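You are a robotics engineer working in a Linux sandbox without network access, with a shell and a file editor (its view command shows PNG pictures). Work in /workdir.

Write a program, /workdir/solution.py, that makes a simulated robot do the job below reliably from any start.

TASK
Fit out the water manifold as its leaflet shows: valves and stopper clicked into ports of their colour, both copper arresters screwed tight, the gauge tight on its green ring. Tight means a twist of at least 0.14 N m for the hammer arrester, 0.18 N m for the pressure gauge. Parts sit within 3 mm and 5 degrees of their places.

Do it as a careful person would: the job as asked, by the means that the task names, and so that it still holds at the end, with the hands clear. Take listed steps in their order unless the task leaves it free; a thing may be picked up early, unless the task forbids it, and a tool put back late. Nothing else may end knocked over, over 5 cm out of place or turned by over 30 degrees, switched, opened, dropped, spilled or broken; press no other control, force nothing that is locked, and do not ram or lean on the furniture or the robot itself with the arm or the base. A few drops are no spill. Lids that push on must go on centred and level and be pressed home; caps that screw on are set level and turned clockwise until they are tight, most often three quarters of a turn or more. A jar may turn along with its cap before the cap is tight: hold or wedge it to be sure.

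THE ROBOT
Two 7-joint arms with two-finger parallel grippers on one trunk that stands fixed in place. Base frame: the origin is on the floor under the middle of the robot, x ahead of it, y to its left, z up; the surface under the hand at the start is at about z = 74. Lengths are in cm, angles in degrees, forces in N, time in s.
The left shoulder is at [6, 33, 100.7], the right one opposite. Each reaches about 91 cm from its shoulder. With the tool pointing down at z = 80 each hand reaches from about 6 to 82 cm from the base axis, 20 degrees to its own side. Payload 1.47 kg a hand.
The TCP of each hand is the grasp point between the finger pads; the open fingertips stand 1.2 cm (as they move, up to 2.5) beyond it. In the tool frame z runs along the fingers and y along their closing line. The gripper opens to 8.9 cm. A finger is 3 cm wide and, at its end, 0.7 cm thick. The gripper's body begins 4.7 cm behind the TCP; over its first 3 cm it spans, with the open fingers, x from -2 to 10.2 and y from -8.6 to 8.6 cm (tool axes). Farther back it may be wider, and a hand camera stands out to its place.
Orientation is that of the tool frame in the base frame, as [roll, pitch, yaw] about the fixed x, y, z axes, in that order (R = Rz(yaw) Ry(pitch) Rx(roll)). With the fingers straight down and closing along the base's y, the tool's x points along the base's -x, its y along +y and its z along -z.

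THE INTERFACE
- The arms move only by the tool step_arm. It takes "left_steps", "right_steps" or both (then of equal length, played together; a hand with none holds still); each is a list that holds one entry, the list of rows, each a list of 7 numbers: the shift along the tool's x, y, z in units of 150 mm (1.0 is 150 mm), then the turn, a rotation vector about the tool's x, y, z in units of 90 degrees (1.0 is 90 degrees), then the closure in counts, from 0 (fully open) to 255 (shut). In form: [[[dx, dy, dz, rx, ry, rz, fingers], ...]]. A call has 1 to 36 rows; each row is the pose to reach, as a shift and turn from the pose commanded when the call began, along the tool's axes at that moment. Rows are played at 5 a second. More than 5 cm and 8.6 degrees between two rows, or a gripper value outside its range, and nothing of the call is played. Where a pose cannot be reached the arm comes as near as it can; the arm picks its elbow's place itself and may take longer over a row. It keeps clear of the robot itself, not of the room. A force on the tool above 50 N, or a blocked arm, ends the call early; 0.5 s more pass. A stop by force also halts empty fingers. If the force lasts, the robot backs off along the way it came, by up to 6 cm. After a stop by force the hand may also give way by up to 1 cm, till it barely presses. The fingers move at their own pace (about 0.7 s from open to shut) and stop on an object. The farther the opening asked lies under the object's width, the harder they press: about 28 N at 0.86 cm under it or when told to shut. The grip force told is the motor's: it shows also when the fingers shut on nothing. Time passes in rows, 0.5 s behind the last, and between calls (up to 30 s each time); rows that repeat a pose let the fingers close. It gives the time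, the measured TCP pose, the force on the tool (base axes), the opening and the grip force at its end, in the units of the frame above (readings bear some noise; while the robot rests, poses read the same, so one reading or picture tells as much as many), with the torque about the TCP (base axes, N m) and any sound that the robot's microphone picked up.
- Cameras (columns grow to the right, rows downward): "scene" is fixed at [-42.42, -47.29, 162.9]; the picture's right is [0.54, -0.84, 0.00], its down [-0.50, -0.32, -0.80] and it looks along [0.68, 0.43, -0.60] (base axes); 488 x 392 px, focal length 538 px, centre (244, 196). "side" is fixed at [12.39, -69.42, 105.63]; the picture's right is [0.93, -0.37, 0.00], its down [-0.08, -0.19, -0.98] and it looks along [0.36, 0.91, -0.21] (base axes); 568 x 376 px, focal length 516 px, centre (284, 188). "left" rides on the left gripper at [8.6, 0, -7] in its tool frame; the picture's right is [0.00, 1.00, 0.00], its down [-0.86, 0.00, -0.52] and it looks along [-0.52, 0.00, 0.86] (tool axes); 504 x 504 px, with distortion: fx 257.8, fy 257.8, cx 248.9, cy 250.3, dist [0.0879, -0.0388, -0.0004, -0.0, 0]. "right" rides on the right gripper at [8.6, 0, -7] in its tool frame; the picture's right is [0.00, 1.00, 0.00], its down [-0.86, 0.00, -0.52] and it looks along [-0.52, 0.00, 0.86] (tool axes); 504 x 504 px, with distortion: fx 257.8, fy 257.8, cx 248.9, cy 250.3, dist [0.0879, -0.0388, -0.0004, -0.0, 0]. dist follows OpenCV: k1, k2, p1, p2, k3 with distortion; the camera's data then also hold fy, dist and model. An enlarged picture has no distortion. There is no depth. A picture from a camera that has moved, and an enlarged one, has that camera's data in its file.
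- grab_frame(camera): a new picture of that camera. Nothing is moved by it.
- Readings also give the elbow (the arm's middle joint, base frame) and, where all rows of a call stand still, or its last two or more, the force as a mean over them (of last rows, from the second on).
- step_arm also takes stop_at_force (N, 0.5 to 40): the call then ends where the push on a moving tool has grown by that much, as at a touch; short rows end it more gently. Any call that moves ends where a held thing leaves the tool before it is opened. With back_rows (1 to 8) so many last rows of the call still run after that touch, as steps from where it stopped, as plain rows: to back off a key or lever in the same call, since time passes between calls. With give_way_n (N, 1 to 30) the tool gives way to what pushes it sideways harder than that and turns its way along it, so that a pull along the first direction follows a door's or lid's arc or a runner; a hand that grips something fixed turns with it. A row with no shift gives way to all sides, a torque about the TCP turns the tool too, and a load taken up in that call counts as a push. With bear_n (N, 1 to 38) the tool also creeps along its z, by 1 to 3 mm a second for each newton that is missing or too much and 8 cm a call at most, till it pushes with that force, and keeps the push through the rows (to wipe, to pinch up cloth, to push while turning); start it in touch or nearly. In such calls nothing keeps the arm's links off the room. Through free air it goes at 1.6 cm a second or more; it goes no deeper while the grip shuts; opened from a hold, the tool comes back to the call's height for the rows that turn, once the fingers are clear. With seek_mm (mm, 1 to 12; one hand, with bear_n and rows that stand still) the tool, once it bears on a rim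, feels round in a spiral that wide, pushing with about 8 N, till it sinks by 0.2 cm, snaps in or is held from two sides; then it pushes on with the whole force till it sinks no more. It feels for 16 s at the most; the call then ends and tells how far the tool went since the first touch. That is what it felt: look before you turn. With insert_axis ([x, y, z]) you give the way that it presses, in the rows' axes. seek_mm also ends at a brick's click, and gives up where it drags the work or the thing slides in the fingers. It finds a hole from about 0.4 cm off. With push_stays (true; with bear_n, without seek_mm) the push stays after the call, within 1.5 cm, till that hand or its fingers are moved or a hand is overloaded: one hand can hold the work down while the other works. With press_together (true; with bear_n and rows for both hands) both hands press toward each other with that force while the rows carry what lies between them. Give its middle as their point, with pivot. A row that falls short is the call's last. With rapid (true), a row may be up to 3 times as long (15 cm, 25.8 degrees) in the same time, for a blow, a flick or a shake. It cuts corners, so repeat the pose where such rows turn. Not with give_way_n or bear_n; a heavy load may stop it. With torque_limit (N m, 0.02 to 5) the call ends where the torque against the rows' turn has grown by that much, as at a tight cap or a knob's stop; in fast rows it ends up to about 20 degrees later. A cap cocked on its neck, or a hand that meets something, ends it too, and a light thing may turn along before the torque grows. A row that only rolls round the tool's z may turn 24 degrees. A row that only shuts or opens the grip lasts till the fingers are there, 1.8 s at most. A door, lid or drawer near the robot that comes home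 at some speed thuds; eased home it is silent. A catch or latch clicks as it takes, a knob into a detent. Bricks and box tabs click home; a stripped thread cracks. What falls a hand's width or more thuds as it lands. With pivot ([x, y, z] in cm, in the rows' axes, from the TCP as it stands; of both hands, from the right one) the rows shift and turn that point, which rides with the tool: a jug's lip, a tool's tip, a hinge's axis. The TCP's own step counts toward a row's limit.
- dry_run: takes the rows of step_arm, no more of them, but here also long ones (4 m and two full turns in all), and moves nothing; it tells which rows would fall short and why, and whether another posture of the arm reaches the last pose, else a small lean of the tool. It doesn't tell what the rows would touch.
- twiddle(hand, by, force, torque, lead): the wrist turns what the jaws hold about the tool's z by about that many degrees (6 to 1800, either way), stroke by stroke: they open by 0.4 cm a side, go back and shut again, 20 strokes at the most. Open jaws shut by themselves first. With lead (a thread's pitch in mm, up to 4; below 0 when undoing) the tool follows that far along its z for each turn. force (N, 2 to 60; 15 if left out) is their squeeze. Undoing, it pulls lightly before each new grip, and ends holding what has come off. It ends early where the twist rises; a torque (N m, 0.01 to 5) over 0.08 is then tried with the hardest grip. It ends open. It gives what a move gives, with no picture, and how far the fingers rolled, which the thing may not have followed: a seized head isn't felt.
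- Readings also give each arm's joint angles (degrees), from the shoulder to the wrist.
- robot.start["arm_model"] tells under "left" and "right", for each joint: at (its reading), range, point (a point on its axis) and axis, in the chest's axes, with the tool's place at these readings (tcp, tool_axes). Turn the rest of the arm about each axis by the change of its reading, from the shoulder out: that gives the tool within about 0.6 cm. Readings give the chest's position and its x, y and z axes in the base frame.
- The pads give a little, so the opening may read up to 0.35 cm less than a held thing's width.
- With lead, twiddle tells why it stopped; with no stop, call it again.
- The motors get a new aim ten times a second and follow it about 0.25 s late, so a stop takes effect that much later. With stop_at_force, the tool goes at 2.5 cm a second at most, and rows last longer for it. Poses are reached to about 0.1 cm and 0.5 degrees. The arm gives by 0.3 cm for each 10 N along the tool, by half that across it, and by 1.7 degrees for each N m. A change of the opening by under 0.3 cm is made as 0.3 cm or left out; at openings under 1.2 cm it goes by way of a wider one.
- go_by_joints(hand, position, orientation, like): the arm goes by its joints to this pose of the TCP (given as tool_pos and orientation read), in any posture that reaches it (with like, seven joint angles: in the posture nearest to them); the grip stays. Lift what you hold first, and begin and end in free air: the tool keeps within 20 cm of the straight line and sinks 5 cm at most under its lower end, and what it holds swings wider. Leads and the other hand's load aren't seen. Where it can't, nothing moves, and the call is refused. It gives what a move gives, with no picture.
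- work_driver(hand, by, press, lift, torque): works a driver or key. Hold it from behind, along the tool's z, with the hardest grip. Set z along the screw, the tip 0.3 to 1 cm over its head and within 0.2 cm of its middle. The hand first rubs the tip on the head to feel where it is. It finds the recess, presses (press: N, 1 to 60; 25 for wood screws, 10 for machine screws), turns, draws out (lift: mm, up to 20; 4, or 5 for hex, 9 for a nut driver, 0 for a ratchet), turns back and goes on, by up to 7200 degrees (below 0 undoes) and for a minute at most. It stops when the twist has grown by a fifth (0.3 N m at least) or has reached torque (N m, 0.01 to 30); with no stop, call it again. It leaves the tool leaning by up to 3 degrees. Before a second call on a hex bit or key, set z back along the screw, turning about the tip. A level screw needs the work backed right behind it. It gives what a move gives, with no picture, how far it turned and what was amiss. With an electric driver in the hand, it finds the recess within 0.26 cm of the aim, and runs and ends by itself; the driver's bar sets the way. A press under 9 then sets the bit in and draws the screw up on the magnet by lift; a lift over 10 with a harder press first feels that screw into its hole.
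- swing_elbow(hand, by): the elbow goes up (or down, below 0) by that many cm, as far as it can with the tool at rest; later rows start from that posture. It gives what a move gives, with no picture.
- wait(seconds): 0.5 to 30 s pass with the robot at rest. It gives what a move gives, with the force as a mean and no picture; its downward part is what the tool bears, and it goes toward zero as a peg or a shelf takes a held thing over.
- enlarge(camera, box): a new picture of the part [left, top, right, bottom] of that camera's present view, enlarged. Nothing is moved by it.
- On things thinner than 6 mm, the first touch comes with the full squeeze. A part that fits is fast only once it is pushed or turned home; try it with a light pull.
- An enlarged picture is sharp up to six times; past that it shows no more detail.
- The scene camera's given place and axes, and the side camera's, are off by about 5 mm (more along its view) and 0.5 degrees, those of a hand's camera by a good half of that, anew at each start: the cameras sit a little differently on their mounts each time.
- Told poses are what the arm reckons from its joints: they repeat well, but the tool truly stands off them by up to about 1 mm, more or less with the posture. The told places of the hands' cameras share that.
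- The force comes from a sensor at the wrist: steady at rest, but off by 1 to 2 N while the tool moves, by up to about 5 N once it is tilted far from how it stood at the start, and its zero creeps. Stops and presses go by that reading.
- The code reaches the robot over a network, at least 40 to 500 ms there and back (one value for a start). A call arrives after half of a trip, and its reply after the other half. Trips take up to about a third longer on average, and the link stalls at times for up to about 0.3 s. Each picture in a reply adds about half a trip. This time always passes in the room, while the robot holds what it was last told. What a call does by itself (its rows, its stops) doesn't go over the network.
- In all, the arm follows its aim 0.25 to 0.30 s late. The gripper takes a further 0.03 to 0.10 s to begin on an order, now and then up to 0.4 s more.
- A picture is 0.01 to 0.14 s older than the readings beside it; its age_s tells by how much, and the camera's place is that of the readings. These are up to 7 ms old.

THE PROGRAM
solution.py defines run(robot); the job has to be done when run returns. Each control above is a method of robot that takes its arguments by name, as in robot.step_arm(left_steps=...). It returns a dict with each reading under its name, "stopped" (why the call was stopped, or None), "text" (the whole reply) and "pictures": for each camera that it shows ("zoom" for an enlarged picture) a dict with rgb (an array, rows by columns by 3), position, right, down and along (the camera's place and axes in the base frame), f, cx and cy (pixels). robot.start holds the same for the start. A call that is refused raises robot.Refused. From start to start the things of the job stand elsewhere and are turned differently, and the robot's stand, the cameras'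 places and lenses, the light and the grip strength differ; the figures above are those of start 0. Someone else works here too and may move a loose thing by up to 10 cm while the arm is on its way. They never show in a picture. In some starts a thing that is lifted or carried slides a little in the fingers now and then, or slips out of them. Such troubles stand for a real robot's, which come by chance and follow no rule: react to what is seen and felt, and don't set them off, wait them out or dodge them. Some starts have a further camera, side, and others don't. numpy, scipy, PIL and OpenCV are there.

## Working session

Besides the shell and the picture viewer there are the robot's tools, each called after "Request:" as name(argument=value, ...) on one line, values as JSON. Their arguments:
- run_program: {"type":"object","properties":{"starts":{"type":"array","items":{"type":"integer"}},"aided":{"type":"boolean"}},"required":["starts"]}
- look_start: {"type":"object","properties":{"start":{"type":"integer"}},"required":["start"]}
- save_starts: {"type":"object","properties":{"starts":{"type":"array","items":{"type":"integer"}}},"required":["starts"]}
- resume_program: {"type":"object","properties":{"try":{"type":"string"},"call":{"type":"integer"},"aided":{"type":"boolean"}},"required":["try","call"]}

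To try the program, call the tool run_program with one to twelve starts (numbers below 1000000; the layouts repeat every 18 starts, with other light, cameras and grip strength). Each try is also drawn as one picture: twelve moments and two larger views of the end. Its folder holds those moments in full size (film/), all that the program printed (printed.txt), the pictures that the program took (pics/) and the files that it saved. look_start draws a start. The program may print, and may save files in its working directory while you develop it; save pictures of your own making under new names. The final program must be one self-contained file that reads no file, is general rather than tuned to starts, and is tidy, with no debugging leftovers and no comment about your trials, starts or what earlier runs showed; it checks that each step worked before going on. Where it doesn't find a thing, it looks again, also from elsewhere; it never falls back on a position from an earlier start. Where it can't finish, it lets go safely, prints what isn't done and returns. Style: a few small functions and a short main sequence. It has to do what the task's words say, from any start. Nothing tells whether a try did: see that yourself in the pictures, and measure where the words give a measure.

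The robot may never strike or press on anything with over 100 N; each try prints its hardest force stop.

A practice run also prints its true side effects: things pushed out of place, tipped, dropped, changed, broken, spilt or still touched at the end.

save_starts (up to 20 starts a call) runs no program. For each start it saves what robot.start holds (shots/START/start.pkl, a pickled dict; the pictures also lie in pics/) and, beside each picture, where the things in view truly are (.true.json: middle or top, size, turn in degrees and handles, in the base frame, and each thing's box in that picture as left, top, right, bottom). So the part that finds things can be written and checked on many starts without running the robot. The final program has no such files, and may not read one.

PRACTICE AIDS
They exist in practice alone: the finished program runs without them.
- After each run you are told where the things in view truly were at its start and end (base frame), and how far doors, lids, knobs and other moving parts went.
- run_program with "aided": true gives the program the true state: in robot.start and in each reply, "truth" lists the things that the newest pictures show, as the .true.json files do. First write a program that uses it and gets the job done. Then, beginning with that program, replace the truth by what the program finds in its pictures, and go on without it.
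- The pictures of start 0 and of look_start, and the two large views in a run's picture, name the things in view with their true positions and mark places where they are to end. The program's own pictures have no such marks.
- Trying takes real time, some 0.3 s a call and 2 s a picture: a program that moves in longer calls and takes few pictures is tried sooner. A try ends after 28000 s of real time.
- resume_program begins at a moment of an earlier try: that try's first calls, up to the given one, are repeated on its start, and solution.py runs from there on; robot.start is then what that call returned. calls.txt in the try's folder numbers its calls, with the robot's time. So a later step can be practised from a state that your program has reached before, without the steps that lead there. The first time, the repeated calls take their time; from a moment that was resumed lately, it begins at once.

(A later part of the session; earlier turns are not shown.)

```bash
cd /workdir; ls; ls src runs; wc -l src/*; cat build.sh; cat src/a_model.py src/b_arm.py
```

```text
__pycache__
build.sh
d1.py
data.pkl
data.py
dev.py
devlog.py
e1.py
e2.py
fake.py
lib0.py
lst.py
mont.py
pics
pp.py
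runs
shots
solution.py
src
start0
t1.py
t10.py
t11.py
t12.py
t2.py
t3.py
t4.py
t5.py
t6.py
t7.py
t8.py
t9.py
tmp
runs:
002_start0
003_start0
004_start0
005_start0
006_start0
007_start0
008_start0
009_start0
010_start0
011_start0
012_start0
013_start0
014_start0
014_start15
014_start17
015_start3
016_start18
016_start19
016_start20
016_start21
016_start22
016_start23
016_start24
016_start25
016_start26
017_start19
017_start20
017_start21
017_start27
018_start19
018_start21
018_start23
019_start23

src:
a_model.py
b_arm.py
c_see.py
d_parts.py
e_plan.py
f_run.py
  245 src/a_model.py
  227 src/b_arm.py
  185 src/c_see.py
  158 src/d_parts.py
  143 src/e_plan.py
  292 src/f_run.py
 1250 total
#!/bin/bash
cd /workdir; cat src/[a-z]_*.py > solution.py; [ "$1" = final ] || cat devlog.py >> solution.py; python -m py_compile solution.py; wc -l solution.py
"""Fits out the water manifold in the order of its leaflet.

Lengths are in cm and angles in degrees. Places on the bench are given in the manifold's own frame: its
origin lies under the middle of the plate, x runs from the cold bar to the hot one, and z is up.
"""
from collections import Counter, namedtuple
from contextlib import suppress
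from dataclasses import dataclass
from itertools import product

import cv2
import numpy as np
from scipy.optimize import least_squares
from scipy.spatial.transform import Rotation


class Trouble(Exception):
    """A step did not work as planned."""


# ---------------------------------------------------------------- geometry

UP = np.array([0.0, 0.0, 1.0])


def unit(v):
    return v / np.linalg.norm(v, axis=-1, keepdims=True)


def level(yaw):
    """The level direction at this bearing."""
    yaw = np.radians(yaw)
    return np.stack([np.cos(yaw), np.sin(yaw), 0 * yaw], -1)


def bearing(v):
    return np.degrees(np.arctan2(v[..., 1], v[..., 0]))


def turned(yaw):
    return Rotation.from_euler("z", yaw, degrees=True).as_matrix()


def hand_axes(yaw, tilt):
    """Tool axes with x toward yaw, the jaws level, and the camera's side lifted by tilt."""
    yaw, tilt = np.broadcast_arrays(yaw, np.radians(tilt))
    out, cos, sin = level(yaw), np.cos(tilt)[..., None], np.sin(tilt)[..., None]
    x, z = out * cos + UP * sin, out * sin - UP * cos
    return np.stack([x, np.cross(z, x), z], -1)


def placed(points, place, axes):
    """The points as each of these poses carries them."""
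    return points @ np.swapaxes(axes, -1, -2) + place[..., None, :]


def grid(*ranges):
    return np.stack(np.meshgrid(*ranges, indexing="ij"), -1).reshape(-1, len(ranges)).astype(float)


def box_points(x, y, z, step):
    """Points on the faces of a box with these spans."""
    points = grid(*(np.linspace(a, b, int(np.ceil((b - a) / step)) + 1) for a, b in (x, y, z)))
    return points[((points == points.min(0)) | (points == points.max(0))).any(1)]


def circle(radius, height, count):
    """Points round the z axis, and the way that the circle runs at each."""
    yaw = (np.arange(count) + 0.5) * 360 / count
    return radius * level(yaw) + height * UP, level(yaw + 90)


# ---------------------------------------------------------------- the hand

OPEN, FINGERTIP, PAD_HALF, LIMB_RADIUS = 8.88, 2.45, 1.55, 6.0
FINGER = np.vstack([box_points((-PAD_HALF, PAD_HALF), (0, 0.7), (-1.6, FINGERTIP), 0.7),
                    box_points((-0.8, 0.8), (1.35, 1.35), (-1.6, 1.35), 0.8)])
KNUCKLE = np.array([[x, y, z] for x in (-1.8, 0, 1.8) for y, z in ((1.6, -2.3), (3.3, -4), (4.9, -5))])
PALM_AND_CAMERA = np.vstack([box_points((-2.4, 2.4), (-5.2, 5.2), (-4.7, -4.7), 2),
                             box_points((-3.8, 3.8), (-5.2, 5.2), (-15, -8.5), 3.5),
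                             box_points((-5.5, -5.5), (-3, 3), (-12, -8.4), 2),
                             box_points((8, 10.8), (-1.3, 1.3), (-9.8, -6.5), 1.7),
                             box_points((5, 7), (-1.3, 1.3), (-11, -11), 2)])


def retraction(opening):
    """How far the fingertips draw back as the jaws open."""
    return np.interp(opening, [4, 5, 7, 8.9], [0, 0.12, 0.5, 1.2])


def hand_points(opening):
    """Points on the fingers, and on the rest of the hand, in the tool frame."""
    shift, mirror = [0, opening / 2, -retraction(opening)], [1, -1, 1]
    finger, knuckle = FINGER + shift, np.minimum(KNUCKLE + shift, 8.6)
    return np.vstack([finger, finger * mirror]), np.vstack([knuckle, knuckle * mirror, PALM_AND_CAMERA])


# ---------------------------------------------------------------- the parts

@dataclass(eq=False)
class Kind:
    """A sort of part, as a stack of cylinders (radius, top, tint) from its tip up. The last one is its head."""
    name: str
    stack: list
    hold: float  # how far from its tip it is gripped
    entry: float  # how far its tip goes from the first touch to its seat
    push: float  # N, to put it on
    twist: float = 0.0  # N m, to screw it tight
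    bore: float = 0.0
    outlines: tuple = None

    def __post_init__(self):
        self.radius, self.length, self.tint = self.stack[-1]
        lows = [0] + [top for _, top, _ in self.stack]
        self.cylinders = [(radius, low, top, tint) for low, (radius, top, tint) in zip(lows, self.stack)]
        self.middle = (lows[-2] + self.length) / 2


def stem(tint):
    return [(0.7, 0.62, tint), (0.73, 0.82, None), (0.7, 1.58, tint)]


RED, BLUE = (Kind(f"{tint} valve", stem("brass") + [(1.12, 2.15, "brass"), (0.55, 2.88, "brass"), (1.4, 4.67, tint)],
                  hold=3.85, entry=1.6, push=30) for tint in ("red", "blue"))
STOPPER = Kind("stopper", stem("pale") + [(1.22, 3.4, "pale")], hold=2.9, entry=1.6, push=10)
RING = Kind("ring", [(1.33, 0.8, "green")], hold=0.4, entry=1.55, push=5, bore=0.64)
ARRESTER = Kind("arrester", [(1.28, 1.75, "brass"), (1.24, 7.8, "copper")], hold=5.3, entry=1.55, push=8, twist=0.19)
GAUGE = Kind("gauge", [(1.25, 1.25, "brass"), (0.6, 2.35, "brass"), (2.17, 4.4, "pale")],
             hold=3.4, entry=0.75, push=8, twist=0.25)


HINT, SURE = 0.48, 0.58


@dataclass(eq=False)
class Part:
    """A part somewhere: the middle of its head, its axis from tip to head, and how well pictures bear it out."""
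    kind: Kind
    head: np.ndarray
    axis: np.ndarray
    score: float = 1.0

    def at(self, height):
        """The point of its axis that far from the tip."""
        return self.head + np.multiply.outer(np.subtract(height, self.kind.middle), self.axis)

    def moved(self, place, axes):
        return Part(self.kind, place + axes @ self.head, axes @ self.axis)

    def pinched(self, place, axes):
        """The part in the frame of a tool at that pose, as the jaws centre it."""
        head, axis, flat = (self.head - place) @ axes, self.axis @ axes, [1, 0, 1]
        return Part(self.kind, head * flat, unit(axis * flat)) if abs(axis[1]) < 0.5 else Part(self.kind, head, axis)

    def hull(self):
        """Points round both of its ends."""
        corners = grid((-1, 1), (-1, 1), (-1, 1)) * self.kind.radius
        return np.vstack([end + corners - np.outer(corners @ self.axis, self.axis) for end in self.at([0, self.kind.length])])

    def solids(self):
        upright, lying = abs(self.axis[2]), np.hypot(*self.axis[:2])
        for radius, low, top, _ in self.kind.cylinders:
            half = (top - low) / 2
            yield Solid(self.at(low + half) + (half * upright + radius * lying) * UP, bearing(self.axis),
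                        (half * lying, radius * (1 - upright)), radius * upright, self)


# ---------------------------------------------------------------- the bench

Solid = namedtuple("Solid", "top yaw half rounding owner", defaults=[None])
BENCH_Z = 74.0
FRONT_X, WALL_Y = -28.0, 39.7
LEAFLET_X, LEAFLET_LEAN, LEAFLET_TOP = 9.5, 0.7, 26.5
BLOCK_HALF, BLOCK_TOP = (5.0, 11.2), 2.1
COLD, HOT, PORT_YS = -3.4, 3.4, (-2.25, 2.95, 8.15, 13.35)
PORT_RADIUS, BORE_RADIUS, PORT_TOP = 1.36, 0.72, 5.6
PORTS = grid((COLD, HOT), PORT_YS, [4.0])
STUDS = np.array([[COLD, -13.35, 4.6], [HOT, -8.05, 4.6], [COLD, -8.05, 4.6]])
PIPES = {"blue": grid([-7.3], PORT_YS, [2.4]), "red": grid([7.3], np.delete(PORT_YS, 1), [2.4])}
FIXTURES = ([((0, 0, 0.8), (8.4, 17.8), 0), ((COLD, -0.05, 4), (1.6, 15.55), 0), ((HOT, 2.6, 4), (1.6, 12.9), 0)]
            + [(screw, (0, 0), 0.5) for screw in grid((-7.3, 7.3), (-16.7, 16.7), [1.15])]
            + [((x, 16.5, 3.5), (1.15, 1), 0) for x in (COLD, HOT)]
            + [((0.92 * x, y, 3.15), (1.75, 0.75), 0) for pipes in PIPES.values() for x, y, _ in pipes]
            + [((x, y, PORT_TOP), (0, 0), 1.4) for x, y, _ in PORTS]
            + [((x, y, z + up), (0, 0), radius) for x, y, z in STUDS for up, radius in ((0, 1.35), (1.55, 0.55))])
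LEAFLET = ([(RED, port) for port in PORTS[[7, 6, 4]]] + [(STOPPER, PORTS[5])] + [(BLUE, port) for port in PORTS[3::-1]]
           + [(RING, STUDS[0]), (ARRESTER, STUDS[1]), (ARRESTER, STUDS[2]), (GAUGE, STUDS[0] + RING.length * UP)])


class Bench:
    """The manifold's frame, the parts, and all else that the arms must keep clear of."""

    def __init__(self):
        self.origin, self.yaw, self.block, self.columns = None, 0.0, [], []
        self.loose, self.fitted, self.failures = [], [], []

    def place(self, local):
        return self.origin + local @ turned(self.yaw).T

    def local(self, points):
        return (points - self.origin) @ turned(self.yaw)

    def parts(self):
        """The parts whose places are certain."""
        return [part for part in self.loose if part.score > SURE] + self.fitted

    def missing(self):
        """The kinds of which not all parts are accounted for."""
        return Counter(kind for kind, _ in LEAFLET) - Counter(part.kind for part in self.parts())

    def solids(self):
        tops = self.place(np.array([top for top, _, _ in FIXTURES]))
        fixtures = [Solid(top, self.yaw, half, rounding) for top, (_, half, rounding) in zip(tops, FIXTURES)]
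        return fixtures + self.block + self.columns + [solid for part in self.parts() for solid in part.solids()]

    def room_gap(self, points, steep=1):
        """Each point's distance from the bench top, the wall and the leaflet."""
        x, y, z = np.moveaxis(self.local(points), -1, 0)
        leaflet = np.maximum((LEAFLET_X + LEAFLET_LEAN * z - x) / np.hypot(1, LEAFLET_LEAN), z - LEAFLET_TOP)
        return np.minimum(np.minimum(steep * z, WALL_Y - y), leaflet)

    def gap(self, points, skip=None, steep=1, cap=2.0):
        """The least distance of each set of points from anything, up to cap. All things reach down to the bench.

        Heights count steep times. Left out are the part skip, and what stands in line with it."""
        flat = points.reshape(-1, 3)
        gaps = np.minimum(self.room_gap(flat, steep), cap)
        x, y, z = columns = np.ascontiguousarray(flat.T, np.float32)
        low, high = columns.min(1), columns.max(1)
        for top, yaw, half, rounding, owner in self.solids():
            if skip and (owner is skip or not any(half) and np.hypot(*(top - skip.head)[:2]) < 0.2):
                continue
            reach = np.hypot(*half) + rounding + cap
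            if (top > low - reach).all() and (top < high + reach)[:2].all():
                near = np.flatnonzero((z < top[2] + cap) & (np.abs(x - top[0]) < reach) & (np.abs(y - top[1]) < reach))
                offset = (flat[near] - top) @ turned(yaw)
                outside = np.abs(offset[:, :2]) - half
                beside = np.hypot(*np.maximum(outside, 0).T) + np.minimum(outside.max(1), 0) - rounding
                gaps[near] = np.minimum(gaps[near], np.maximum(beside, steep * offset[:, 2]))
        return gaps.reshape(points.shape[:-1]).min(-1)

    def hand_gap(self, place, axes, opening, skip=None):
        """The room round the hand at each pose; its body is given more than its fingers."""
        fingers, body = (placed(points, place, axes) for points in hand_points(opening))
        return np.minimum(self.gap(fingers, skip, steep=3, cap=0.8), self.gap(body, skip, cap=1.2) - 0.4)


# ---------------------------------------------------------------- the arms

class Chain:
    """The kinematics of one arm, for many postures (degrees) at once."""

    def __init__(self, start, side):
        model, chest = start["arm_model"][side], np.array(start["chest axes"]).T
        self.rest, self.limits = np.array(model["at"]), np.array(model["range"]).T
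        self.points = model["point"] @ chest.T + start["chest position"]
        self.axes = unit(model["axis"] @ chest.T)
        self.tcp = chest @ model["tcp"] + start["chest position"]
        self.tool = chest @ np.transpose(model["tool_axes"])
        self.shoulder = self.points[0]

    def forward(self, q):
        """The tool's place and axes, and each joint's place and axis."""
        turn, shift, points, axes = np.tile(np.eye(3), (len(q), 1, 1)), 0, [], []
        for point, axis, angle in zip(self.points, self.axes, np.radians(q - self.rest).T):
            points.append(turn @ point + shift)
            axes.append(turn @ axis)
            turn = turn @ Rotation.from_rotvec(np.outer(angle, axis)).as_matrix()
            shift = points[-1] - turn @ point
        return turn @ self.tcp + shift, turn @ self.tool, np.stack(points, 1), np.stack(axes, 1)

    def inverse(self, place, axes, seed, rounds=14):
        """Postures near the seeds, with their third joint kept, and whether they reach."""
        q, free = np.array(seed, float), [0, 1, 3, 4, 5, 6]
        for _ in range(rounds):
            tcp, tool, points, spins = self.forward(q)
            error = np.hstack([(place - tcp) / 30, np.cross(tool, axes, axis=1).sum(2) / 2])
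            jacobian = np.concatenate([np.cross(spins, tcp[:, None] - points) / 30, spins], 2)[:, free]
            normal = jacobian @ jacobian.transpose(0, 2, 1) + 1e-3 * np.eye(6)
            step = np.degrees(np.linalg.solve(normal, jacobian @ error[..., None])[..., 0])
            q[:, free] += step / np.maximum(1, np.abs(step).max(1, keepdims=True) / 35)
            q[:, 6] = (q[:, 6] + 180) % 360 - 180
        inside = ((q > self.limits[0] + 5) & (q < self.limits[1] - 5)).all(1) & (q[:, 3] > 25)
        return q, inside & (np.abs(error).max(1) < 0.003) & ((tool * axes).sum((1, 2)) > 2.9)

    def seeds(self, place, axes, swivel, bend):
        """Rough elbow-up postures for these poses."""
        wrist = place - 25 * axes[..., 2] - self.shoulder
        q = np.tile([0, 10, swivel, 100, 0, bend, 0.0], (len(place), 1))
        q[:, 0] = bearing(wrist) * self.axes[0, 2] - swivel
        tool = self.forward(q)[1]
        roll = bearing(np.einsum("nij,ni->nj", tool, axes[..., 0]))
        q[:, 6] = roll * np.sign(self.axes[6] @ self.tool[:, 2])
        return q

    def limb(self, q):
        """Middles of balls that cover the arm from the elbow to the hand."""
        _, tool, points, axes = self.forward(q)
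        elbow, wrist = points[:, 3], points[:, 4]
        bend = wrist + axes[:, 4] * ((elbow - wrist) * axes[:, 4]).sum(1, keepdims=True)
        balls = [points[:, 2], (wrist + 3 * bend) / 4, points[:, 6], points[:, 6] - 10 * tool[..., 2]]
        for side in (-4, 4):
            balls += [elbow + side * axes[:, 3] / 2, wrist + side * axes[:, 5], (2 * wrist + bend) / 3 + side * axes[:, 5]]
        return np.stack(balls, 1)


class Arm:
    """One arm with its hand and camera."""

    def __init__(self, robot, side, bench):
        self.robot, self.side, self.bench = robot, side, bench
        self.chain = Chain(robot.start, side)
        self.note(robot.start)
        self.other, self.held, self.opening, self.home = None, None, OPEN, self.q
        self.lens = robot.start["pictures"][side]
        self.eye = (self.lens["position"] - self.place) @ self.axes
        self.eye_axes = self.axes.T @ np.column_stack([self.lens[k] for k in ("right", "down", "along")])
        self.eye_error, self.bench_colour = np.zeros(6), None

    def note(self, reply, aim=None):
        """Takes the readings, and keeps the commanded pose that later rows start from."""
        read = lambda name: np.array(reply[f"{self.side}_{name}"], float)
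        self.place, self.q, self.width = read("tool_pos"), read("joint angles"), read("width")
        self.axes = Rotation.from_euler("xyz", read("orientation"), degrees=True).as_matrix()
        self.force, self.torque = read("force"), read("ft_torque")
        self.stopped, self.heard = reply["stopped"], str(reply.get("heard") or "")
        self.aim = (self.place, self.axes) if aim is None or self.stopped else aim

    def move(self, place=None, axes=None, opening=None, pace=2.5, turn=8.0, rest=0, **options):
        """A straight move. Returns whether it ran to its end."""
        from_place, from_axes = self.aim
        place, axes = from_place if place is None else place, from_axes if axes is None else axes
        self.opening = self.opening if opening is None else opening
        shift = (place - from_place) @ from_axes
        spin = Rotation.from_matrix(from_axes.T @ axes).as_rotvec(degrees=True)
        count = int(np.clip(np.ceil(max(np.linalg.norm(shift) / pace, np.linalg.norm(spin) / turn)), 1, 30))
        closure = int(round(255 * (1 - self.opening / OPEN)))
        rows = [[*(shift * k / 15).tolist(), *(spin * k / 90).tolist(), closure]
                for k in np.minimum(np.arange(1, count + rest + 1) / count, 1)]
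        reply = self.robot.step_arm(**{f"{self.side}_steps": [rows]}, **options)
        self.note(reply, None if "bear_n" in options else (place, axes))
        return not self.stopped

    def limb_room(self, q, beside):
        """How far the arm keeps from the room, and from the other arm in the posture beside."""
        limb, other = self.chain.limb(q), self.other.chain
        others = np.vstack([other.limb(beside[None])[0], other.forward(beside[None])[0]])
        apart = np.linalg.norm(limb[:, :, None] - others, axis=-1).min((1, 2))
        return np.minimum(self.bench.room_gap(limb).min(1) - LIMB_RADIUS, apart - 16)

    def room(self, q, opening=None):
        """How far the arm, the hand and its load keep from everything."""
        place, axes = self.chain.forward(q)[:2]
        fingers, body = hand_points(opening or self.width)
        hand = placed(np.vstack([fingers[::4], body] + ([self.held.hull()] if self.held else [])), place, axes)
        return np.minimum(self.limb_room(q, self.other.q) + 2, self.bench.gap(hand))

    def postures(self, place, axes, lift=0.0):
        """For each pose, the best posture at lift above it, and its cost: infinite where none will do."""
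        best, cost = np.zeros((len(place), 7)), np.full(len(place), np.inf)
        for swivel, bend in ((0, 50), (35, 50), (-35, 50), (0, -45)) if len(place) else ():
            low, reached = self.chain.inverse(place, axes, self.chain.seeds(place, axes, swivel, bend))
            high, lifted = self.chain.inverse(place + lift * UP, axes, low, 6)
            room = np.minimum(*(self.limb_room(q, self.other.home) for q in (low, high)))
            worst = np.maximum(np.abs(low), np.abs(high))
            strain = abs(swivel) + 10 * np.maximum(3 - room, 0) + np.maximum(worst[:, 4] - 70, 0)
            strain += 2 * np.maximum(worst[:, 6] - 150, 0) + 2 * np.maximum(50 - low[:, 3], 0)
            better = reached & lifted & (np.abs(high - low).max(1) < 50) & (room > 0) & (strain < cost)
            best[better], cost[better] = high[better], strain[better]
        return best, cost

    def detour(self, starts, ends, margin):
        """The tool's way between postures; infinite where it comes too near to anything or sags."""
        starts, ends = np.broadcast_arrays(starts, ends)
        path = np.linspace(starts, ends, 13, axis=1)
        tcp = self.chain.forward(path.reshape(-1, 7))[0].reshape(len(path), -1, 3)
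        stray = np.linalg.norm(tcp - np.linspace(tcp[:, 0], tcp[:, -1], 13, axis=1), axis=2).max(1)
        good = (stray < 14) & (tcp[:, :, 2].min(1) > tcp[:, [0, -1], 2].min(1) - 3.5)
        if good.any():
            good[good] = self.room(path[good].reshape(-1, 7)).reshape(-1, 13).min(1) > margin
        length = np.linalg.norm(np.diff(tcp, axis=1), axis=2).sum(1) + np.abs(ends - starts).max(1) / 10
        return np.where(good, length, np.inf)

    def route(self, goal):
        """Postures that lead to the goal with room to spare."""
        ends = np.array([self.q, goal])
        margin = min(1.5, self.room(ends).min() - 0.3)
        if np.isfinite(self.detour(ends[:1], ends[1:], margin)[0]):
            return [goal]
        noise = np.random.default_rng(0).normal(size=(80, 7)) * [0.7, 1, 0.5, 1, 1, 1, 1]
        for stops, spread in product((1, 2), (8, 16, 32)):
            vias = [np.clip(q + spread * noise, *self.chain.limits * 0.96) for q in np.linspace(*ends, stops + 2)[1:-1]]
            length = sum(self.detour(a, b, margin) for a, b in zip([ends[:1], *vias], [*vias, ends[1:]]))
            if np.isfinite(length.min()):
                return [via[length.argmin()] for via in vias] + [goal]
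        raise Trouble("no clear way for the arm")

    def travel(self, goal):
        """Goes to a posture by a clear way, with the other arm out of it."""
        if goal is not self.home:
            self.other.park()
        for q in self.route(goal) if np.abs(goal - self.q).max() > 5 else ():
            place, axes = (v[0] for v in self.chain.forward(q[None])[:2])
            angles = Rotation.from_matrix(axes).as_euler("xyz", degrees=True)
            self.note(self.robot.go_by_joints(hand=self.side, position=place.tolist(), orientation=angles.tolist(),
                                              like=q.tolist()), (place, axes))
            self.check_hold()
            if self.stopped:
                raise Trouble(self.stopped)

    def check_hold(self):
        if self.held and self.width < 0.4:
            name, self.held = self.held.kind.name, None
            raise Trouble(f"the {name} slipped out of the fingers")

    def choose_home(self):
        """Picks a posture folded up in front of the shoulder."""
        ahead, yaw = grid((20, 24, 28), (0, 30, -30)).T
        place = self.chain.shoulder * [1, 1, 0] + ahead[:, None] * level(0) + (BENCH_Z + 44) * UP
        q, cost = self.postures(place, hand_axes(yaw, 0))
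        if np.isfinite(cost.min()):
            self.home = q[np.argmin(cost + ahead + np.abs(yaw))]

    def parked(self):
        return np.linalg.norm(self.chain.forward(self.home[None])[0] - self.place) < 2

    def park(self):
        if not self.parked():
            self.travel(self.home)

    def lower(self, place, axes=None, force=6):
        """Goes straight there, by feel. Returns how far above it the hand stays."""
        self.move(place, axes, pace=1, stop_at_force=force)
        self.check_hold()
        return self.place[2] - place[2]

    def rise(self, by):
        self.move(self.aim[0] + by * UP)
        self.check_hold()

    def picture(self, target, radius):
        """An enlarged picture round the target from where the hand is."""
        local = ((target - self.place) @ self.axes - self.eye) @ self.eye_axes
        centre = self.lens["f"] * local[:2] / local[2] + [self.lens["cx"], self.lens["cy"]]
        size = np.array(self.lens["rgb"].shape[1::-1])
        half = int(np.clip(self.lens["f"] * radius / local[2], 42, size.min() / 2))
        centre = np.clip(centre.astype(int), half, size - half)
        box = [*(centre - half).tolist(), *(centre + half).tolist()]
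        return View(self.robot.enlarge(camera=self.side, box=box)["pictures"]["zoom"], self.bench_colour, self.eye_error)

    def look(self, target, radius, count=2, turning=0.0):
        """Pictures of the target from different sides; turning asks for different turns of the hand too."""
        self.other.park()
        around, slant, yaw, tilt = grid(range(0, 360, 30), (18, 30), range(0, 360, 30), range(-30, 61, 15)).T
        sight, axes = hand_axes(around, slant)[..., 2], hand_axes(yaw, tilt)
        local = np.einsum("ni,nij->nj", sight, axes) @ self.eye_axes
        framed = (np.abs(local[:, :2] / local[:, 2:] - [0, -0.35]) < [0.4, 0.16]).all(1)
        sight, axes, slant, yaw = sight[framed], axes[framed], slant[framed], yaw[framed]
        q, cost = self.postures(target - max(2.3 * radius, 24) * sight - axes @ self.eye, axes)
        cost[self.room(q, OPEN) < 1.9] = np.inf
        views, sameness = [], np.zeros(len(q))
        for _ in range(count):
            best = np.argmin(cost + 3 * slant + np.abs(q - self.q).max(1) + sameness)
            if not np.isfinite(cost[best]):
                raise Trouble("no place to look from")
            self.travel(q[best])
            if self.opening != OPEN:
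                self.move(opening=OPEN)
            views.append(self.picture(target, radius))
            parallax = np.degrees(np.linalg.norm(sight - sight[best], axis=1))
            sameness += 12 * np.maximum(33 - parallax, 0) + turning * np.maximum(level(yaw) @ level(yaw[best]), 0)
        return views
```

```bash
cd /workdir; cat src/c_see.py src/d_parts.py
```

```text
# ---------------------------------------------------------------- pictures

TINTS = {"red": (0.97, 0.06), "blue": (-0.45, 0.67), "green": (-0.68, -0.31), "brass": (0.15, -0.75),
         "copper": (0.38, -0.32), "wood": (0.09, -0.15), "pale": (-0.08, 0.125)}


def blur(image, sigma):
    return cv2.GaussianBlur(image, (0, 0), sigma)


def chroma(rgb):
    """Red and blue against green, as logarithms: these hardly change with shade."""
    log = np.log(blur(rgb.astype(np.float32), 1.2) + 4)
    return log[..., ::2] - log[..., 1:2]


def tint_maps(rgb, bench_colour):
    """How much each pixel shows each tint, judged against the bench's colour nearby."""
    colour, bright = chroma(rgb) - np.float32(bench_colour), np.clip(rgb.max(2) / np.float32(20) - 1, 0, 1)
    benchlike = (bright * np.exp(-(colour ** 2).sum(2) / 0.01))[..., None]
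    wide = lambda image: cv2.resize(blur(image[::8, ::8], 10), rgb.shape[1::-1]).reshape(image.shape)
    colour -= wide(colour * benchlike) / (wide(benchlike) + 0.02)
    maps = {}
    for name, (a, b) in TINTS.items():
        size = np.hypot(a, b)
        along, across = np.moveaxis(colour @ np.float32([[a, -b], [b, a]]) / np.float32(size ** 2), 2, 0)
        maps[name] = bright * np.clip(4 * along - 1.3, 0, 1) * np.clip(6 - 2 * along, 0, 1) \
            * np.exp(-(across / (0.35 * np.maximum(along, 0.1) + 0.03 / size)) ** 2).astype(np.float32)
    return maps


def edge_map(rgb):
    """Thin edges, each with its normal as a vector of twice the angle."""
    log = blur(np.log(rgb.astype(np.float32) + 25), 1.4)
    across, down = (cv2.Sobel(log, cv2.CV_32F, *order) * 1000 for order in ((1, 0), (0, 1)))
    noise = max(np.median(np.hypot(across, down).max(2)), 22)
    thin = cv2.Canny(across.astype(np.int16), down.astype(np.int16), 2 * noise, 3.2 * noise, L2gradient=True) > 0
    normal = np.dstack([(across ** 2 - down ** 2).sum(2), 2 * (across * down).sum(2)])
    return thin[..., None] * normal / (np.linalg.norm(normal, axis=2, keepdims=True) + 1e-6)


class View:
    """A picture, its camera, and the tints and edges that it shows."""

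    def __init__(self, picture, bench_colour=None, error=np.zeros(6)):
        self.rgb, self.f, self.centre = picture["rgb"], picture["f"], np.array([picture["cx"], picture["cy"]])
        self.told = np.array(picture["position"]), np.column_stack([picture[k] for k in ("right", "down", "along")])
        self.correct(error)
        if bench_colour is None:
            bench_colour = np.median(chroma(self.rgb)[self.rgb.max(2) >= np.median(self.rgb.max(2))], axis=0)
        self.tints, self.edges, self.blurred = tint_maps(self.rgb, bench_colour), edge_map(self.rgb), {}

    def correct(self, error):
        """Shifts and turns the camera from its told place by the error of its mount."""
        place, axes = self.told
        self.eye, self.axes = place + axes @ error[:3], axes @ Rotation.from_rotvec(error[3:], degrees=True).as_matrix()

    def pixels(self, points):
        local = (points - self.eye) @ self.axes
        return self.f * local[..., :2] / np.maximum(local[..., 2:], 0.1) + self.centre - 0.5

    def sigma(self, size, point):
        """About how many pixels this size takes at that point."""
        return 1.2 * 2 ** max(round(np.log2(size * self.f / np.linalg.norm(point - self.eye) / 1.2)), 0)

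    def read(self, name, sigma, pixels, outside=0.0):
        """A tint, or the edges, blurred by sigma, at these pixels."""
        if (name, sigma) not in self.blurred:
            image = self.edges * np.float32(2.5 * sigma) if name == "edges" else self.tints[name]
            self.blurred[name, sigma] = blur(image, sigma)
        where = pixels.reshape(-1, pixels.shape[-2], 2).astype(np.float32)
        values = cv2.remap(self.blurred[name, sigma], where, None, cv2.INTER_LINEAR, borderValue=[outside] * 2)
        return values.reshape(pixels.shape[:-1] + values.shape[2:])

    def edge_match(self, pixels, runs, sigma):
        """How well edges at these pixels go along these runs, from -1 to 1."""
        x, y = np.moveaxis(runs, -1, 0)
        normal = self.read("edges", sigma, pixels)
        return np.clip((normal[..., 0] * (y * y - x * x) - normal[..., 1] * 2 * x * y) / (x * x + y * y + 1e-9), -1, 1)


def climb(score, poses, shift, swing, slacks, count=48):
    """Improves each pose (a place and a direction) by a shrinking random search."""
    rng, spread = np.random.default_rng(0), np.diag([shift] * 3 + [swing] * 3) ** 2 * np.ones((len(poses), 1, 1))
    for slack in slacks:
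        steps = rng.normal(size=(len(poses), count, 6)) @ np.linalg.cholesky(spread + 1e-7 * np.eye(6)).transpose(0, 2, 1)
        tries = poses[:, None] + steps
        tries[..., 3:] = unit(tries[..., 3:])
        order = np.argsort(-score(tries.reshape(-1, 6), slack).reshape(-1, count))
        steps = np.take_along_axis(tries - poses[:, None], order[:, :count // 6, None], 1)
        poses, spread = poses + steps.mean(1), 0.6 * spread + 0.4 * steps.transpose(0, 2, 1) @ steps / (count // 6)
    return np.hstack([poses[:, :3], unit(poses[:, 3:])])


# ---------------------------------------------------------------- finding the manifold and the block

def find_pattern(views, pattern, floor):
    """Where on the bench a pattern of tinted spots shows best: its place, its bearing and its score."""
    plane = grid(np.arange(5, 100, 0.5), np.arange(-60, 65, 0.5), [floor]).reshape(190, 250, 3)
    seen = {}
    for tint, spots in pattern.items():
        reads = [view.read(tint, view.sigma(0.4, plane[90, 140]), view.pixels(plane + spots[0, 2] * UP)) for view in views]
        seen[tint] = np.sqrt(np.sort(reads, 0)[-2:].mean(0))
    best = (None, 0, 0)
    for yaw in range(-180, 180, 2):
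        score = np.mean([np.roll(seen[tint], np.round(-2 * spot[:2]).astype(int), (0, 1))
                         for tint, spots in pattern.items() for spot in spots @ turned(yaw).T], 0)
        if score.max() > best[2]:
            best = plane.reshape(-1, 3)[score.argmax()], yaw, score.max()
    return best


def find_manifold(views, bench):
    """Sets the bench's frame roughly from the pipes and studs. Returns whether they were seen."""
    origin, yaw, score = find_pattern(views, {**PIPES, "brass": STUDS + 0.3 * UP}, BENCH_Z)
    if score > 0.6:
        bench.origin, bench.yaw = origin, yaw
    return score > 0.6


def find_block(views, bench):
    """Finds the wooden block by its colour, and then exactly by the edges of its top."""
    (x, y), along = BLOCK_HALF, np.linspace(-0.95, 0.95, 24)
    spots = grid((0.7 - x, x - 0.7), np.linspace(0.7 - y, y - 0.7, 5), [BLOCK_TOP])
    place, yaw, score = find_pattern(views, {"wood": spots}, bench.origin[2])
    points = np.vstack([grid((-x, x), y * along, [0]), grid(x * along[::2], (-y, y), [0])])
    runs = np.repeat([[0, 0.01, 0], [0.01, 0, 0]], [48, 24], 0)

    def outline(poses, slack):
        total, axes = -50 * np.abs(poses[:, 2] - bench.origin[2] - BLOCK_TOP) ** 2 - poses[:, 5] ** 2, turned(bearing(poses[:, 3:]))
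        for view in views:
            pixels = view.pixels(placed(points, poses[:, :3], axes))
            ahead = view.pixels(placed(points + runs, poses[:, :3], axes))
            total = total + view.edge_match(pixels, ahead - pixels, view.sigma(slack, place)).mean(1)
        return total

    if score > 0.6:
        pose = climb(outline, np.r_[place + BLOCK_TOP * UP, level(yaw)][None], 0.3, 0.03, np.geomspace(0.3, 0.05, 16))[0]
        bench.block = [Solid(pose[:3], bearing(pose[3:]), BLOCK_HALF, 0)]


def sight_port(view, top, window):
    """The pixel at which the top of the port near there shows, and how clear it is."""
    points, runs = (np.vstack(v) for v in zip(circle(PORT_RADIUS, 0, 40), circle(BORE_RADIUS, 0, 24)))
    pixels = view.pixels(top + points)
    shifts = grid(*[np.linspace(-1, 1, 21) * window * view.f / np.linalg.norm(top - view.eye)] * 2)
    score = view.edge_match(pixels + shifts[:, None], view.pixels(top + points + 0.01 * runs) - pixels, 1.2).mean(1)
    return view.pixels(top) + shifts[score.argmax()], score.max()


def calibrate(views, bench):
    """Fits the manifold's frame, and the mounting error of each arm's camera, to the ports in that arm's views."""
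    def apply(x):
        bench.origin[:2], bench.yaw = x[:2], x[2]
        for arm, error in zip(views, x[3:].reshape(-1, 6)):
            arm.eye_error = error
            for view in views[arm]:
                view.correct(error)
        return bench.place(PORTS * [1, 1, 0] + PORT_TOP * UP)

    def misses(x):
        tops = apply(x)
        return np.concatenate([(view.pixels(tops[k]) - pixel) * 30 / view.f for view, k, pixel in sightings] + [0.05 * x[3:]])

    x = np.r_[bench.origin[:2], bench.yaw, np.zeros(6 * len(views))]
    for window in (1.0, 0.5, 0.2):
        found = [(view, k, *sight_port(view, top, window))
                 for k, top in enumerate(apply(x)) for group in views.values() for view in group]
        sightings = [(view, k, pixel) for view, k, pixel, score in found if score > 0.3]
        x = least_squares(misses, x, loss="cauchy", f_scale=window / 4).x
    if (np.abs(misses(x)[:2 * len(sightings)]).reshape(-1, 2).max(1) < 0.15).sum() < len(found) / 2:
        raise Trouble("the manifold's ports were not seen clearly")


def bench_colour(views, bench):
    """The colour of the bare bench round the manifold as these views show it."""
    spots = bench.place(np.vstack([grid((-10.5, 10.5), range(-20, 21, 4), [0]), grid(range(-8, 9, 4), (-20, 20), [0])]))
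    samples = []
    for view in views:
        pixels = view.pixels(spots)
        columns, rows = pixels[((pixels > 0) & (pixels < view.rgb.shape[1::-1])).all(1)].astype(int).T
        samples.append(chroma(view.rgb)[rows, columns])
    return np.median(np.vstack(samples), 0)


# ---------------------------------------------------------------- finding the parts

def in_sight(kind, points, toward):
    """Which of these points of a part no other bit of it hides from that direction."""
    probes = points[:, None] + np.arange(0.12, 8, 0.1)[:, None] * toward
    radial, height = np.hypot(probes[..., 0], probes[..., 1]), probes[..., 2]
    hidden = [(radial < radius - 0.04) & (radial > kind.bore + 0.04 * np.sign(kind.bore) - 1e-9)
              & (height > low + 0.01) & (height < top - 0.01) for radius, low, top, _ in kind.cylinders]
    return ~np.any(hidden, (0, 2))


def outlines(kind):
    """Points on a part's edges and faces, with their weights for each angle of view (in 5 degree steps from +z to +x)."""
    edges, faces = [], []
    for radius, low, top, tint in kind.cylinders:
        heights = np.linspace(low, top, 2 * int(np.ceil((top - low) / 0.4)) + 1)[1::2]
        edges += [(grid([0], (-radius, radius), heights), np.tile(UP, (2 * len(heights), 1)))]
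        for end, out in ((low, -UP), (top, UP)):
            if radius >= max([r for r, a, b, _ in kind.cylinders if end in (a, b)]):
                edges += [circle(r, end, int(12 * r)) for r in (radius, kind.bore) if r]
                faces += [(circle((max(kind.bore, 0.5 * radius) + radius) / 2, end, 6)[0], np.tile(out, (6, 1)), tint)]
        faces += [(rim, unit(rim * [1, 1, 0]), tint) for rim in (circle(radius, h, 6)[0] for h in heights[::2])]
    points, runs = (np.vstack(v) for v in zip(*edges))
    spots, normals = (np.vstack([face[k] for face in faces if face[2]]) for k in (0, 1))
    tints = np.concatenate([[tint] * len(spot) for spot, _, tint in faces if tint])
    towards = hand_axes(0, np.arange(180, -1, -5))[..., 2]
    edge_weights = np.array([in_sight(kind, points, t) * np.linalg.norm(np.cross(runs, t), axis=1) for t in towards])
    face_weights = np.array([in_sight(kind, spots, t) * np.maximum(normals @ t, 0) for t in towards])
    shares = lambda weights: weights / weights.sum(1, keepdims=True)
    return points - kind.middle * UP, runs, shares(edge_weights), spots - kind.middle * UP, tints, shares(face_weights)


def match(kind, heads, axes, views, slack):
    """How well a part of this kind at each of these poses explains the views, give or take slack."""
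    kind.outlines = kind.outlines or outlines(kind)
    points, runs, edge_weights, spots, tints, face_weights = kind.outlines
    total = 0
    for view in views:
        sigma = view.sigma(slack, heads[0])
        toward = unit(view.eye - heads)
        side = unit(np.cross(axes, toward) + 1e-9)
        frame = np.stack([np.cross(side, axes), side, axes], -1)
        angle = np.round(np.degrees(np.arccos(np.clip((axes * toward).sum(1), -1, 1))) / 5).astype(int)
        pixels = view.pixels(placed(points, heads, frame))
        along = view.pixels(placed(points + 0.01 * runs, heads, frame)) - pixels
        edge = (view.edge_match(pixels, along, sigma) * edge_weights[angle]).sum(1)
        pixels, weights = view.pixels(placed(spots, heads, frame)), face_weights[angle]
        colour = sum((view.read(t, sigma, pixels[:, tints == t]) * weights[:, tints == t]).sum(1) for t in set(tints))
        total = total + np.sqrt(np.maximum(edge + 0.1, 0) / 1.1 * colour)
    return total / len(views)


def underside(kind, heads, axes):
    """The height of the part's lowest point."""
    lean = np.sqrt(np.maximum(1 - axes[..., 2] ** 2, 0))
    return heads[..., 2] + np.min([(h - kind.middle) * axes[..., 2] - r * lean
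                                   for r, low, top, _ in kind.cylinders for h in (low, top)], 0)


def best_fit(kind, poses, views, penalty):
    """The best matching part near any of these poses."""
    score = lambda p, slack: match(kind, p[:, :3], p[:, 3:], views, slack) - penalty(p[:, :3], p[:, 3:])
    poses = climb(score, poses, 0.3, 0.2, np.geomspace(0.2, 0.07, 8))
    poses = climb(score, poses[np.argsort(-score(poses, 0.07))[:2]], 0.12, 0.08, np.geomspace(0.08, 0.04, 12))
    scores = score(poses, 0.06)
    head, axis = poses[scores.argmax()].reshape(2, 3)
    return Part(kind, head, -axis if kind is RING and axis[2] < 0 else axis, scores.max())


def guesses(kind, views, spot, floor):
    """For each way that a part can stand or lie, the best of many poses with its head near the spot."""
    rng, poses = np.random.default_rng(0), []
    for tilt, count in ((0, 60), (50, 200), (78, 300), (90, 300), (120, 150), (180, 60)):
        axes = -hand_axes(rng.uniform(0, 360, count), tilt)[..., 2]
        slide = rng.normal(size=(count, 1)) * (kind.length - kind.middle) / 3
        heads = spot + rng.normal(size=(count, 3)) * [0.25, 0.25, 0.5] + axes * slide
        heads[:, 2] += np.maximum(floor - underside(kind, heads, axes), 0)
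        scores = match(kind, heads, axes, views, 0.25)
        poses += [np.r_[heads[scores.argmax()], axes[scores.argmax()]]] * int(scores.max() > 0.4)
    return np.array(poses)


def search(kind, views, bench, centre, radius, thorough):
    """The loose parts of this kind that the views show round the centre."""
    floor, span = bench.origin[2], np.arange(-radius, radius, 0.4)
    heights = np.arange(min(kind.radius, kind.length - kind.middle), 7, 0.4)
    cells = (grid(span, span, heights) + [*centre[:2], floor]).reshape(len(span) ** 2, -1, 3)
    sigma = views[0].sigma(0.6 * kind.radius, centre)
    tinted = np.mean([np.sqrt(view.read(kind.tint, sigma, view.pixels(cells))) for view in views], 0) ** 2 - 0.005 * heights
    cells, tinted = cells[np.arange(len(cells)), tinted.argmax(1)], tinted.max(1)
    x, y, _ = bench.local(cells).T
    tinted[(x < FRONT_X - 1) | (y > WALL_Y) | (x > LEAFLET_X + 8)] = 0
    if kind.tint == "pale" and not thorough:
        tinted[(np.abs(x) < 9) & (np.abs(y) < 18.5) | (x > LEAFLET_X)] = 0
    clear = lambda place, reach: tinted * (np.linalg.norm((cells - place)[:, :2], axis=1) > reach)
    for part in bench.fitted:
        tinted = clear(part.head, 1.5)

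    def unsupported(heads, axes):
        over = underside(kind, heads, axes) - floor
        return 0.3 * np.maximum(-over, 0) + 0.12 * np.clip(over, 0, 0.5)

    parts = []
    for _ in range(20 if thorough else 8):
        if tinted.max() < 0.3:
            break
        spot = cells[tinted.argmax()]
        poses, tinted = guesses(kind, views, spot, floor), clear(spot, 1.5 * kind.radius)
        part = best_fit(kind, poses, views, unsupported) if len(poses) else None
        if part and part.score > HINT:
            parts.append(part)
            for point in part.at(np.arange(0, kind.length, 0.5)):
                tinted = clear(point, kind.radius)
    return parts


def overlap(one, other):
    """Whether two parts would take up the same room."""
    a, b = (part.at(np.linspace(part.kind.middle, part.kind.length - 0.4, 4)) for part in (one, other))
    return np.linalg.norm(a[:, None] - b, axis=2).min() < 0.6 * min(one.kind.radius, other.kind.radius) + 0.4


def take_stock(views, bench, centre, radius, thorough=False):
    """Renews the list of loose parts from views that show the bench to this radius round the centre."""
    wanted = Counter(kind for kind, _ in LEAFLET) - Counter(part.kind for part in bench.fitted)
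    seen = [part for kind in wanted for part in search(kind, views, bench, centre, radius, thorough)]
    known = [part for part in bench.loose if np.hypot(*(part.head - centre)[:2]) > radius - 3.5]
    bench.loose = []
    for part in sorted(seen + known, key=lambda part: -part.score - 0.06 * part.kind.radius - 0.08 * (part in seen)):
        if not any(overlap(part, other) for other in bench.loose + bench.fitted):
            bench.loose.append(part)


def sight_again(arm, part):
    """Whether one more picture shows the part where it is thought to be."""
    strayed = lambda heads, axes: 0.5 * np.abs(heads[:, 2] - part.head[2]) + np.abs(axes[:, 2] - part.axis[2])
    view = arm.picture(part.at(part.kind.length / 2), 5.5)
    seen = best_fit(part.kind, np.r_[part.head, part.axis][None], [view], strayed)
    return seen.score > HINT and np.linalg.norm(seen.head - part.head) < 0.5


def sight_held(arm):
    """Measures how the part sits between the fingers."""
    held, jaws = arm.held.moved(arm.place, arm.axes), arm.axes[:, 1]
    swings = Rotation.from_rotvec(np.outer([0, 0, 0, 0, 0, 15, -15, 35, -35, 60, -60], jaws), degrees=True)
    shifts = np.zeros((len(swings), 3))
    shifts[1:5] = np.array([[0.6, 0, 0], [-0.6, 0, 0], [0, 0, 0.6], [0, 0, -0.6]]) @ arm.axes.T

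    def strayed(heads, axes):
        sideways = np.abs((heads - held.head) @ jaws) + 2 * np.abs((axes - held.axis) @ jaws)
        return 0.15 * sideways + 0.03 * np.linalg.norm(heads - held.head, axis=1) + 0.1 * np.linalg.norm(axes - held.axis, axis=1)

    view = arm.picture(held.at(held.kind.length / 2), 2.5 + held.kind.length / 2)
    seen = best_fit(held.kind, np.hstack([held.head + shifts, swings.apply(held.axis)]), [view], strayed)
    if seen.score > HINT:
        arm.held = seen.pinched(arm.place, arm.axes)
```

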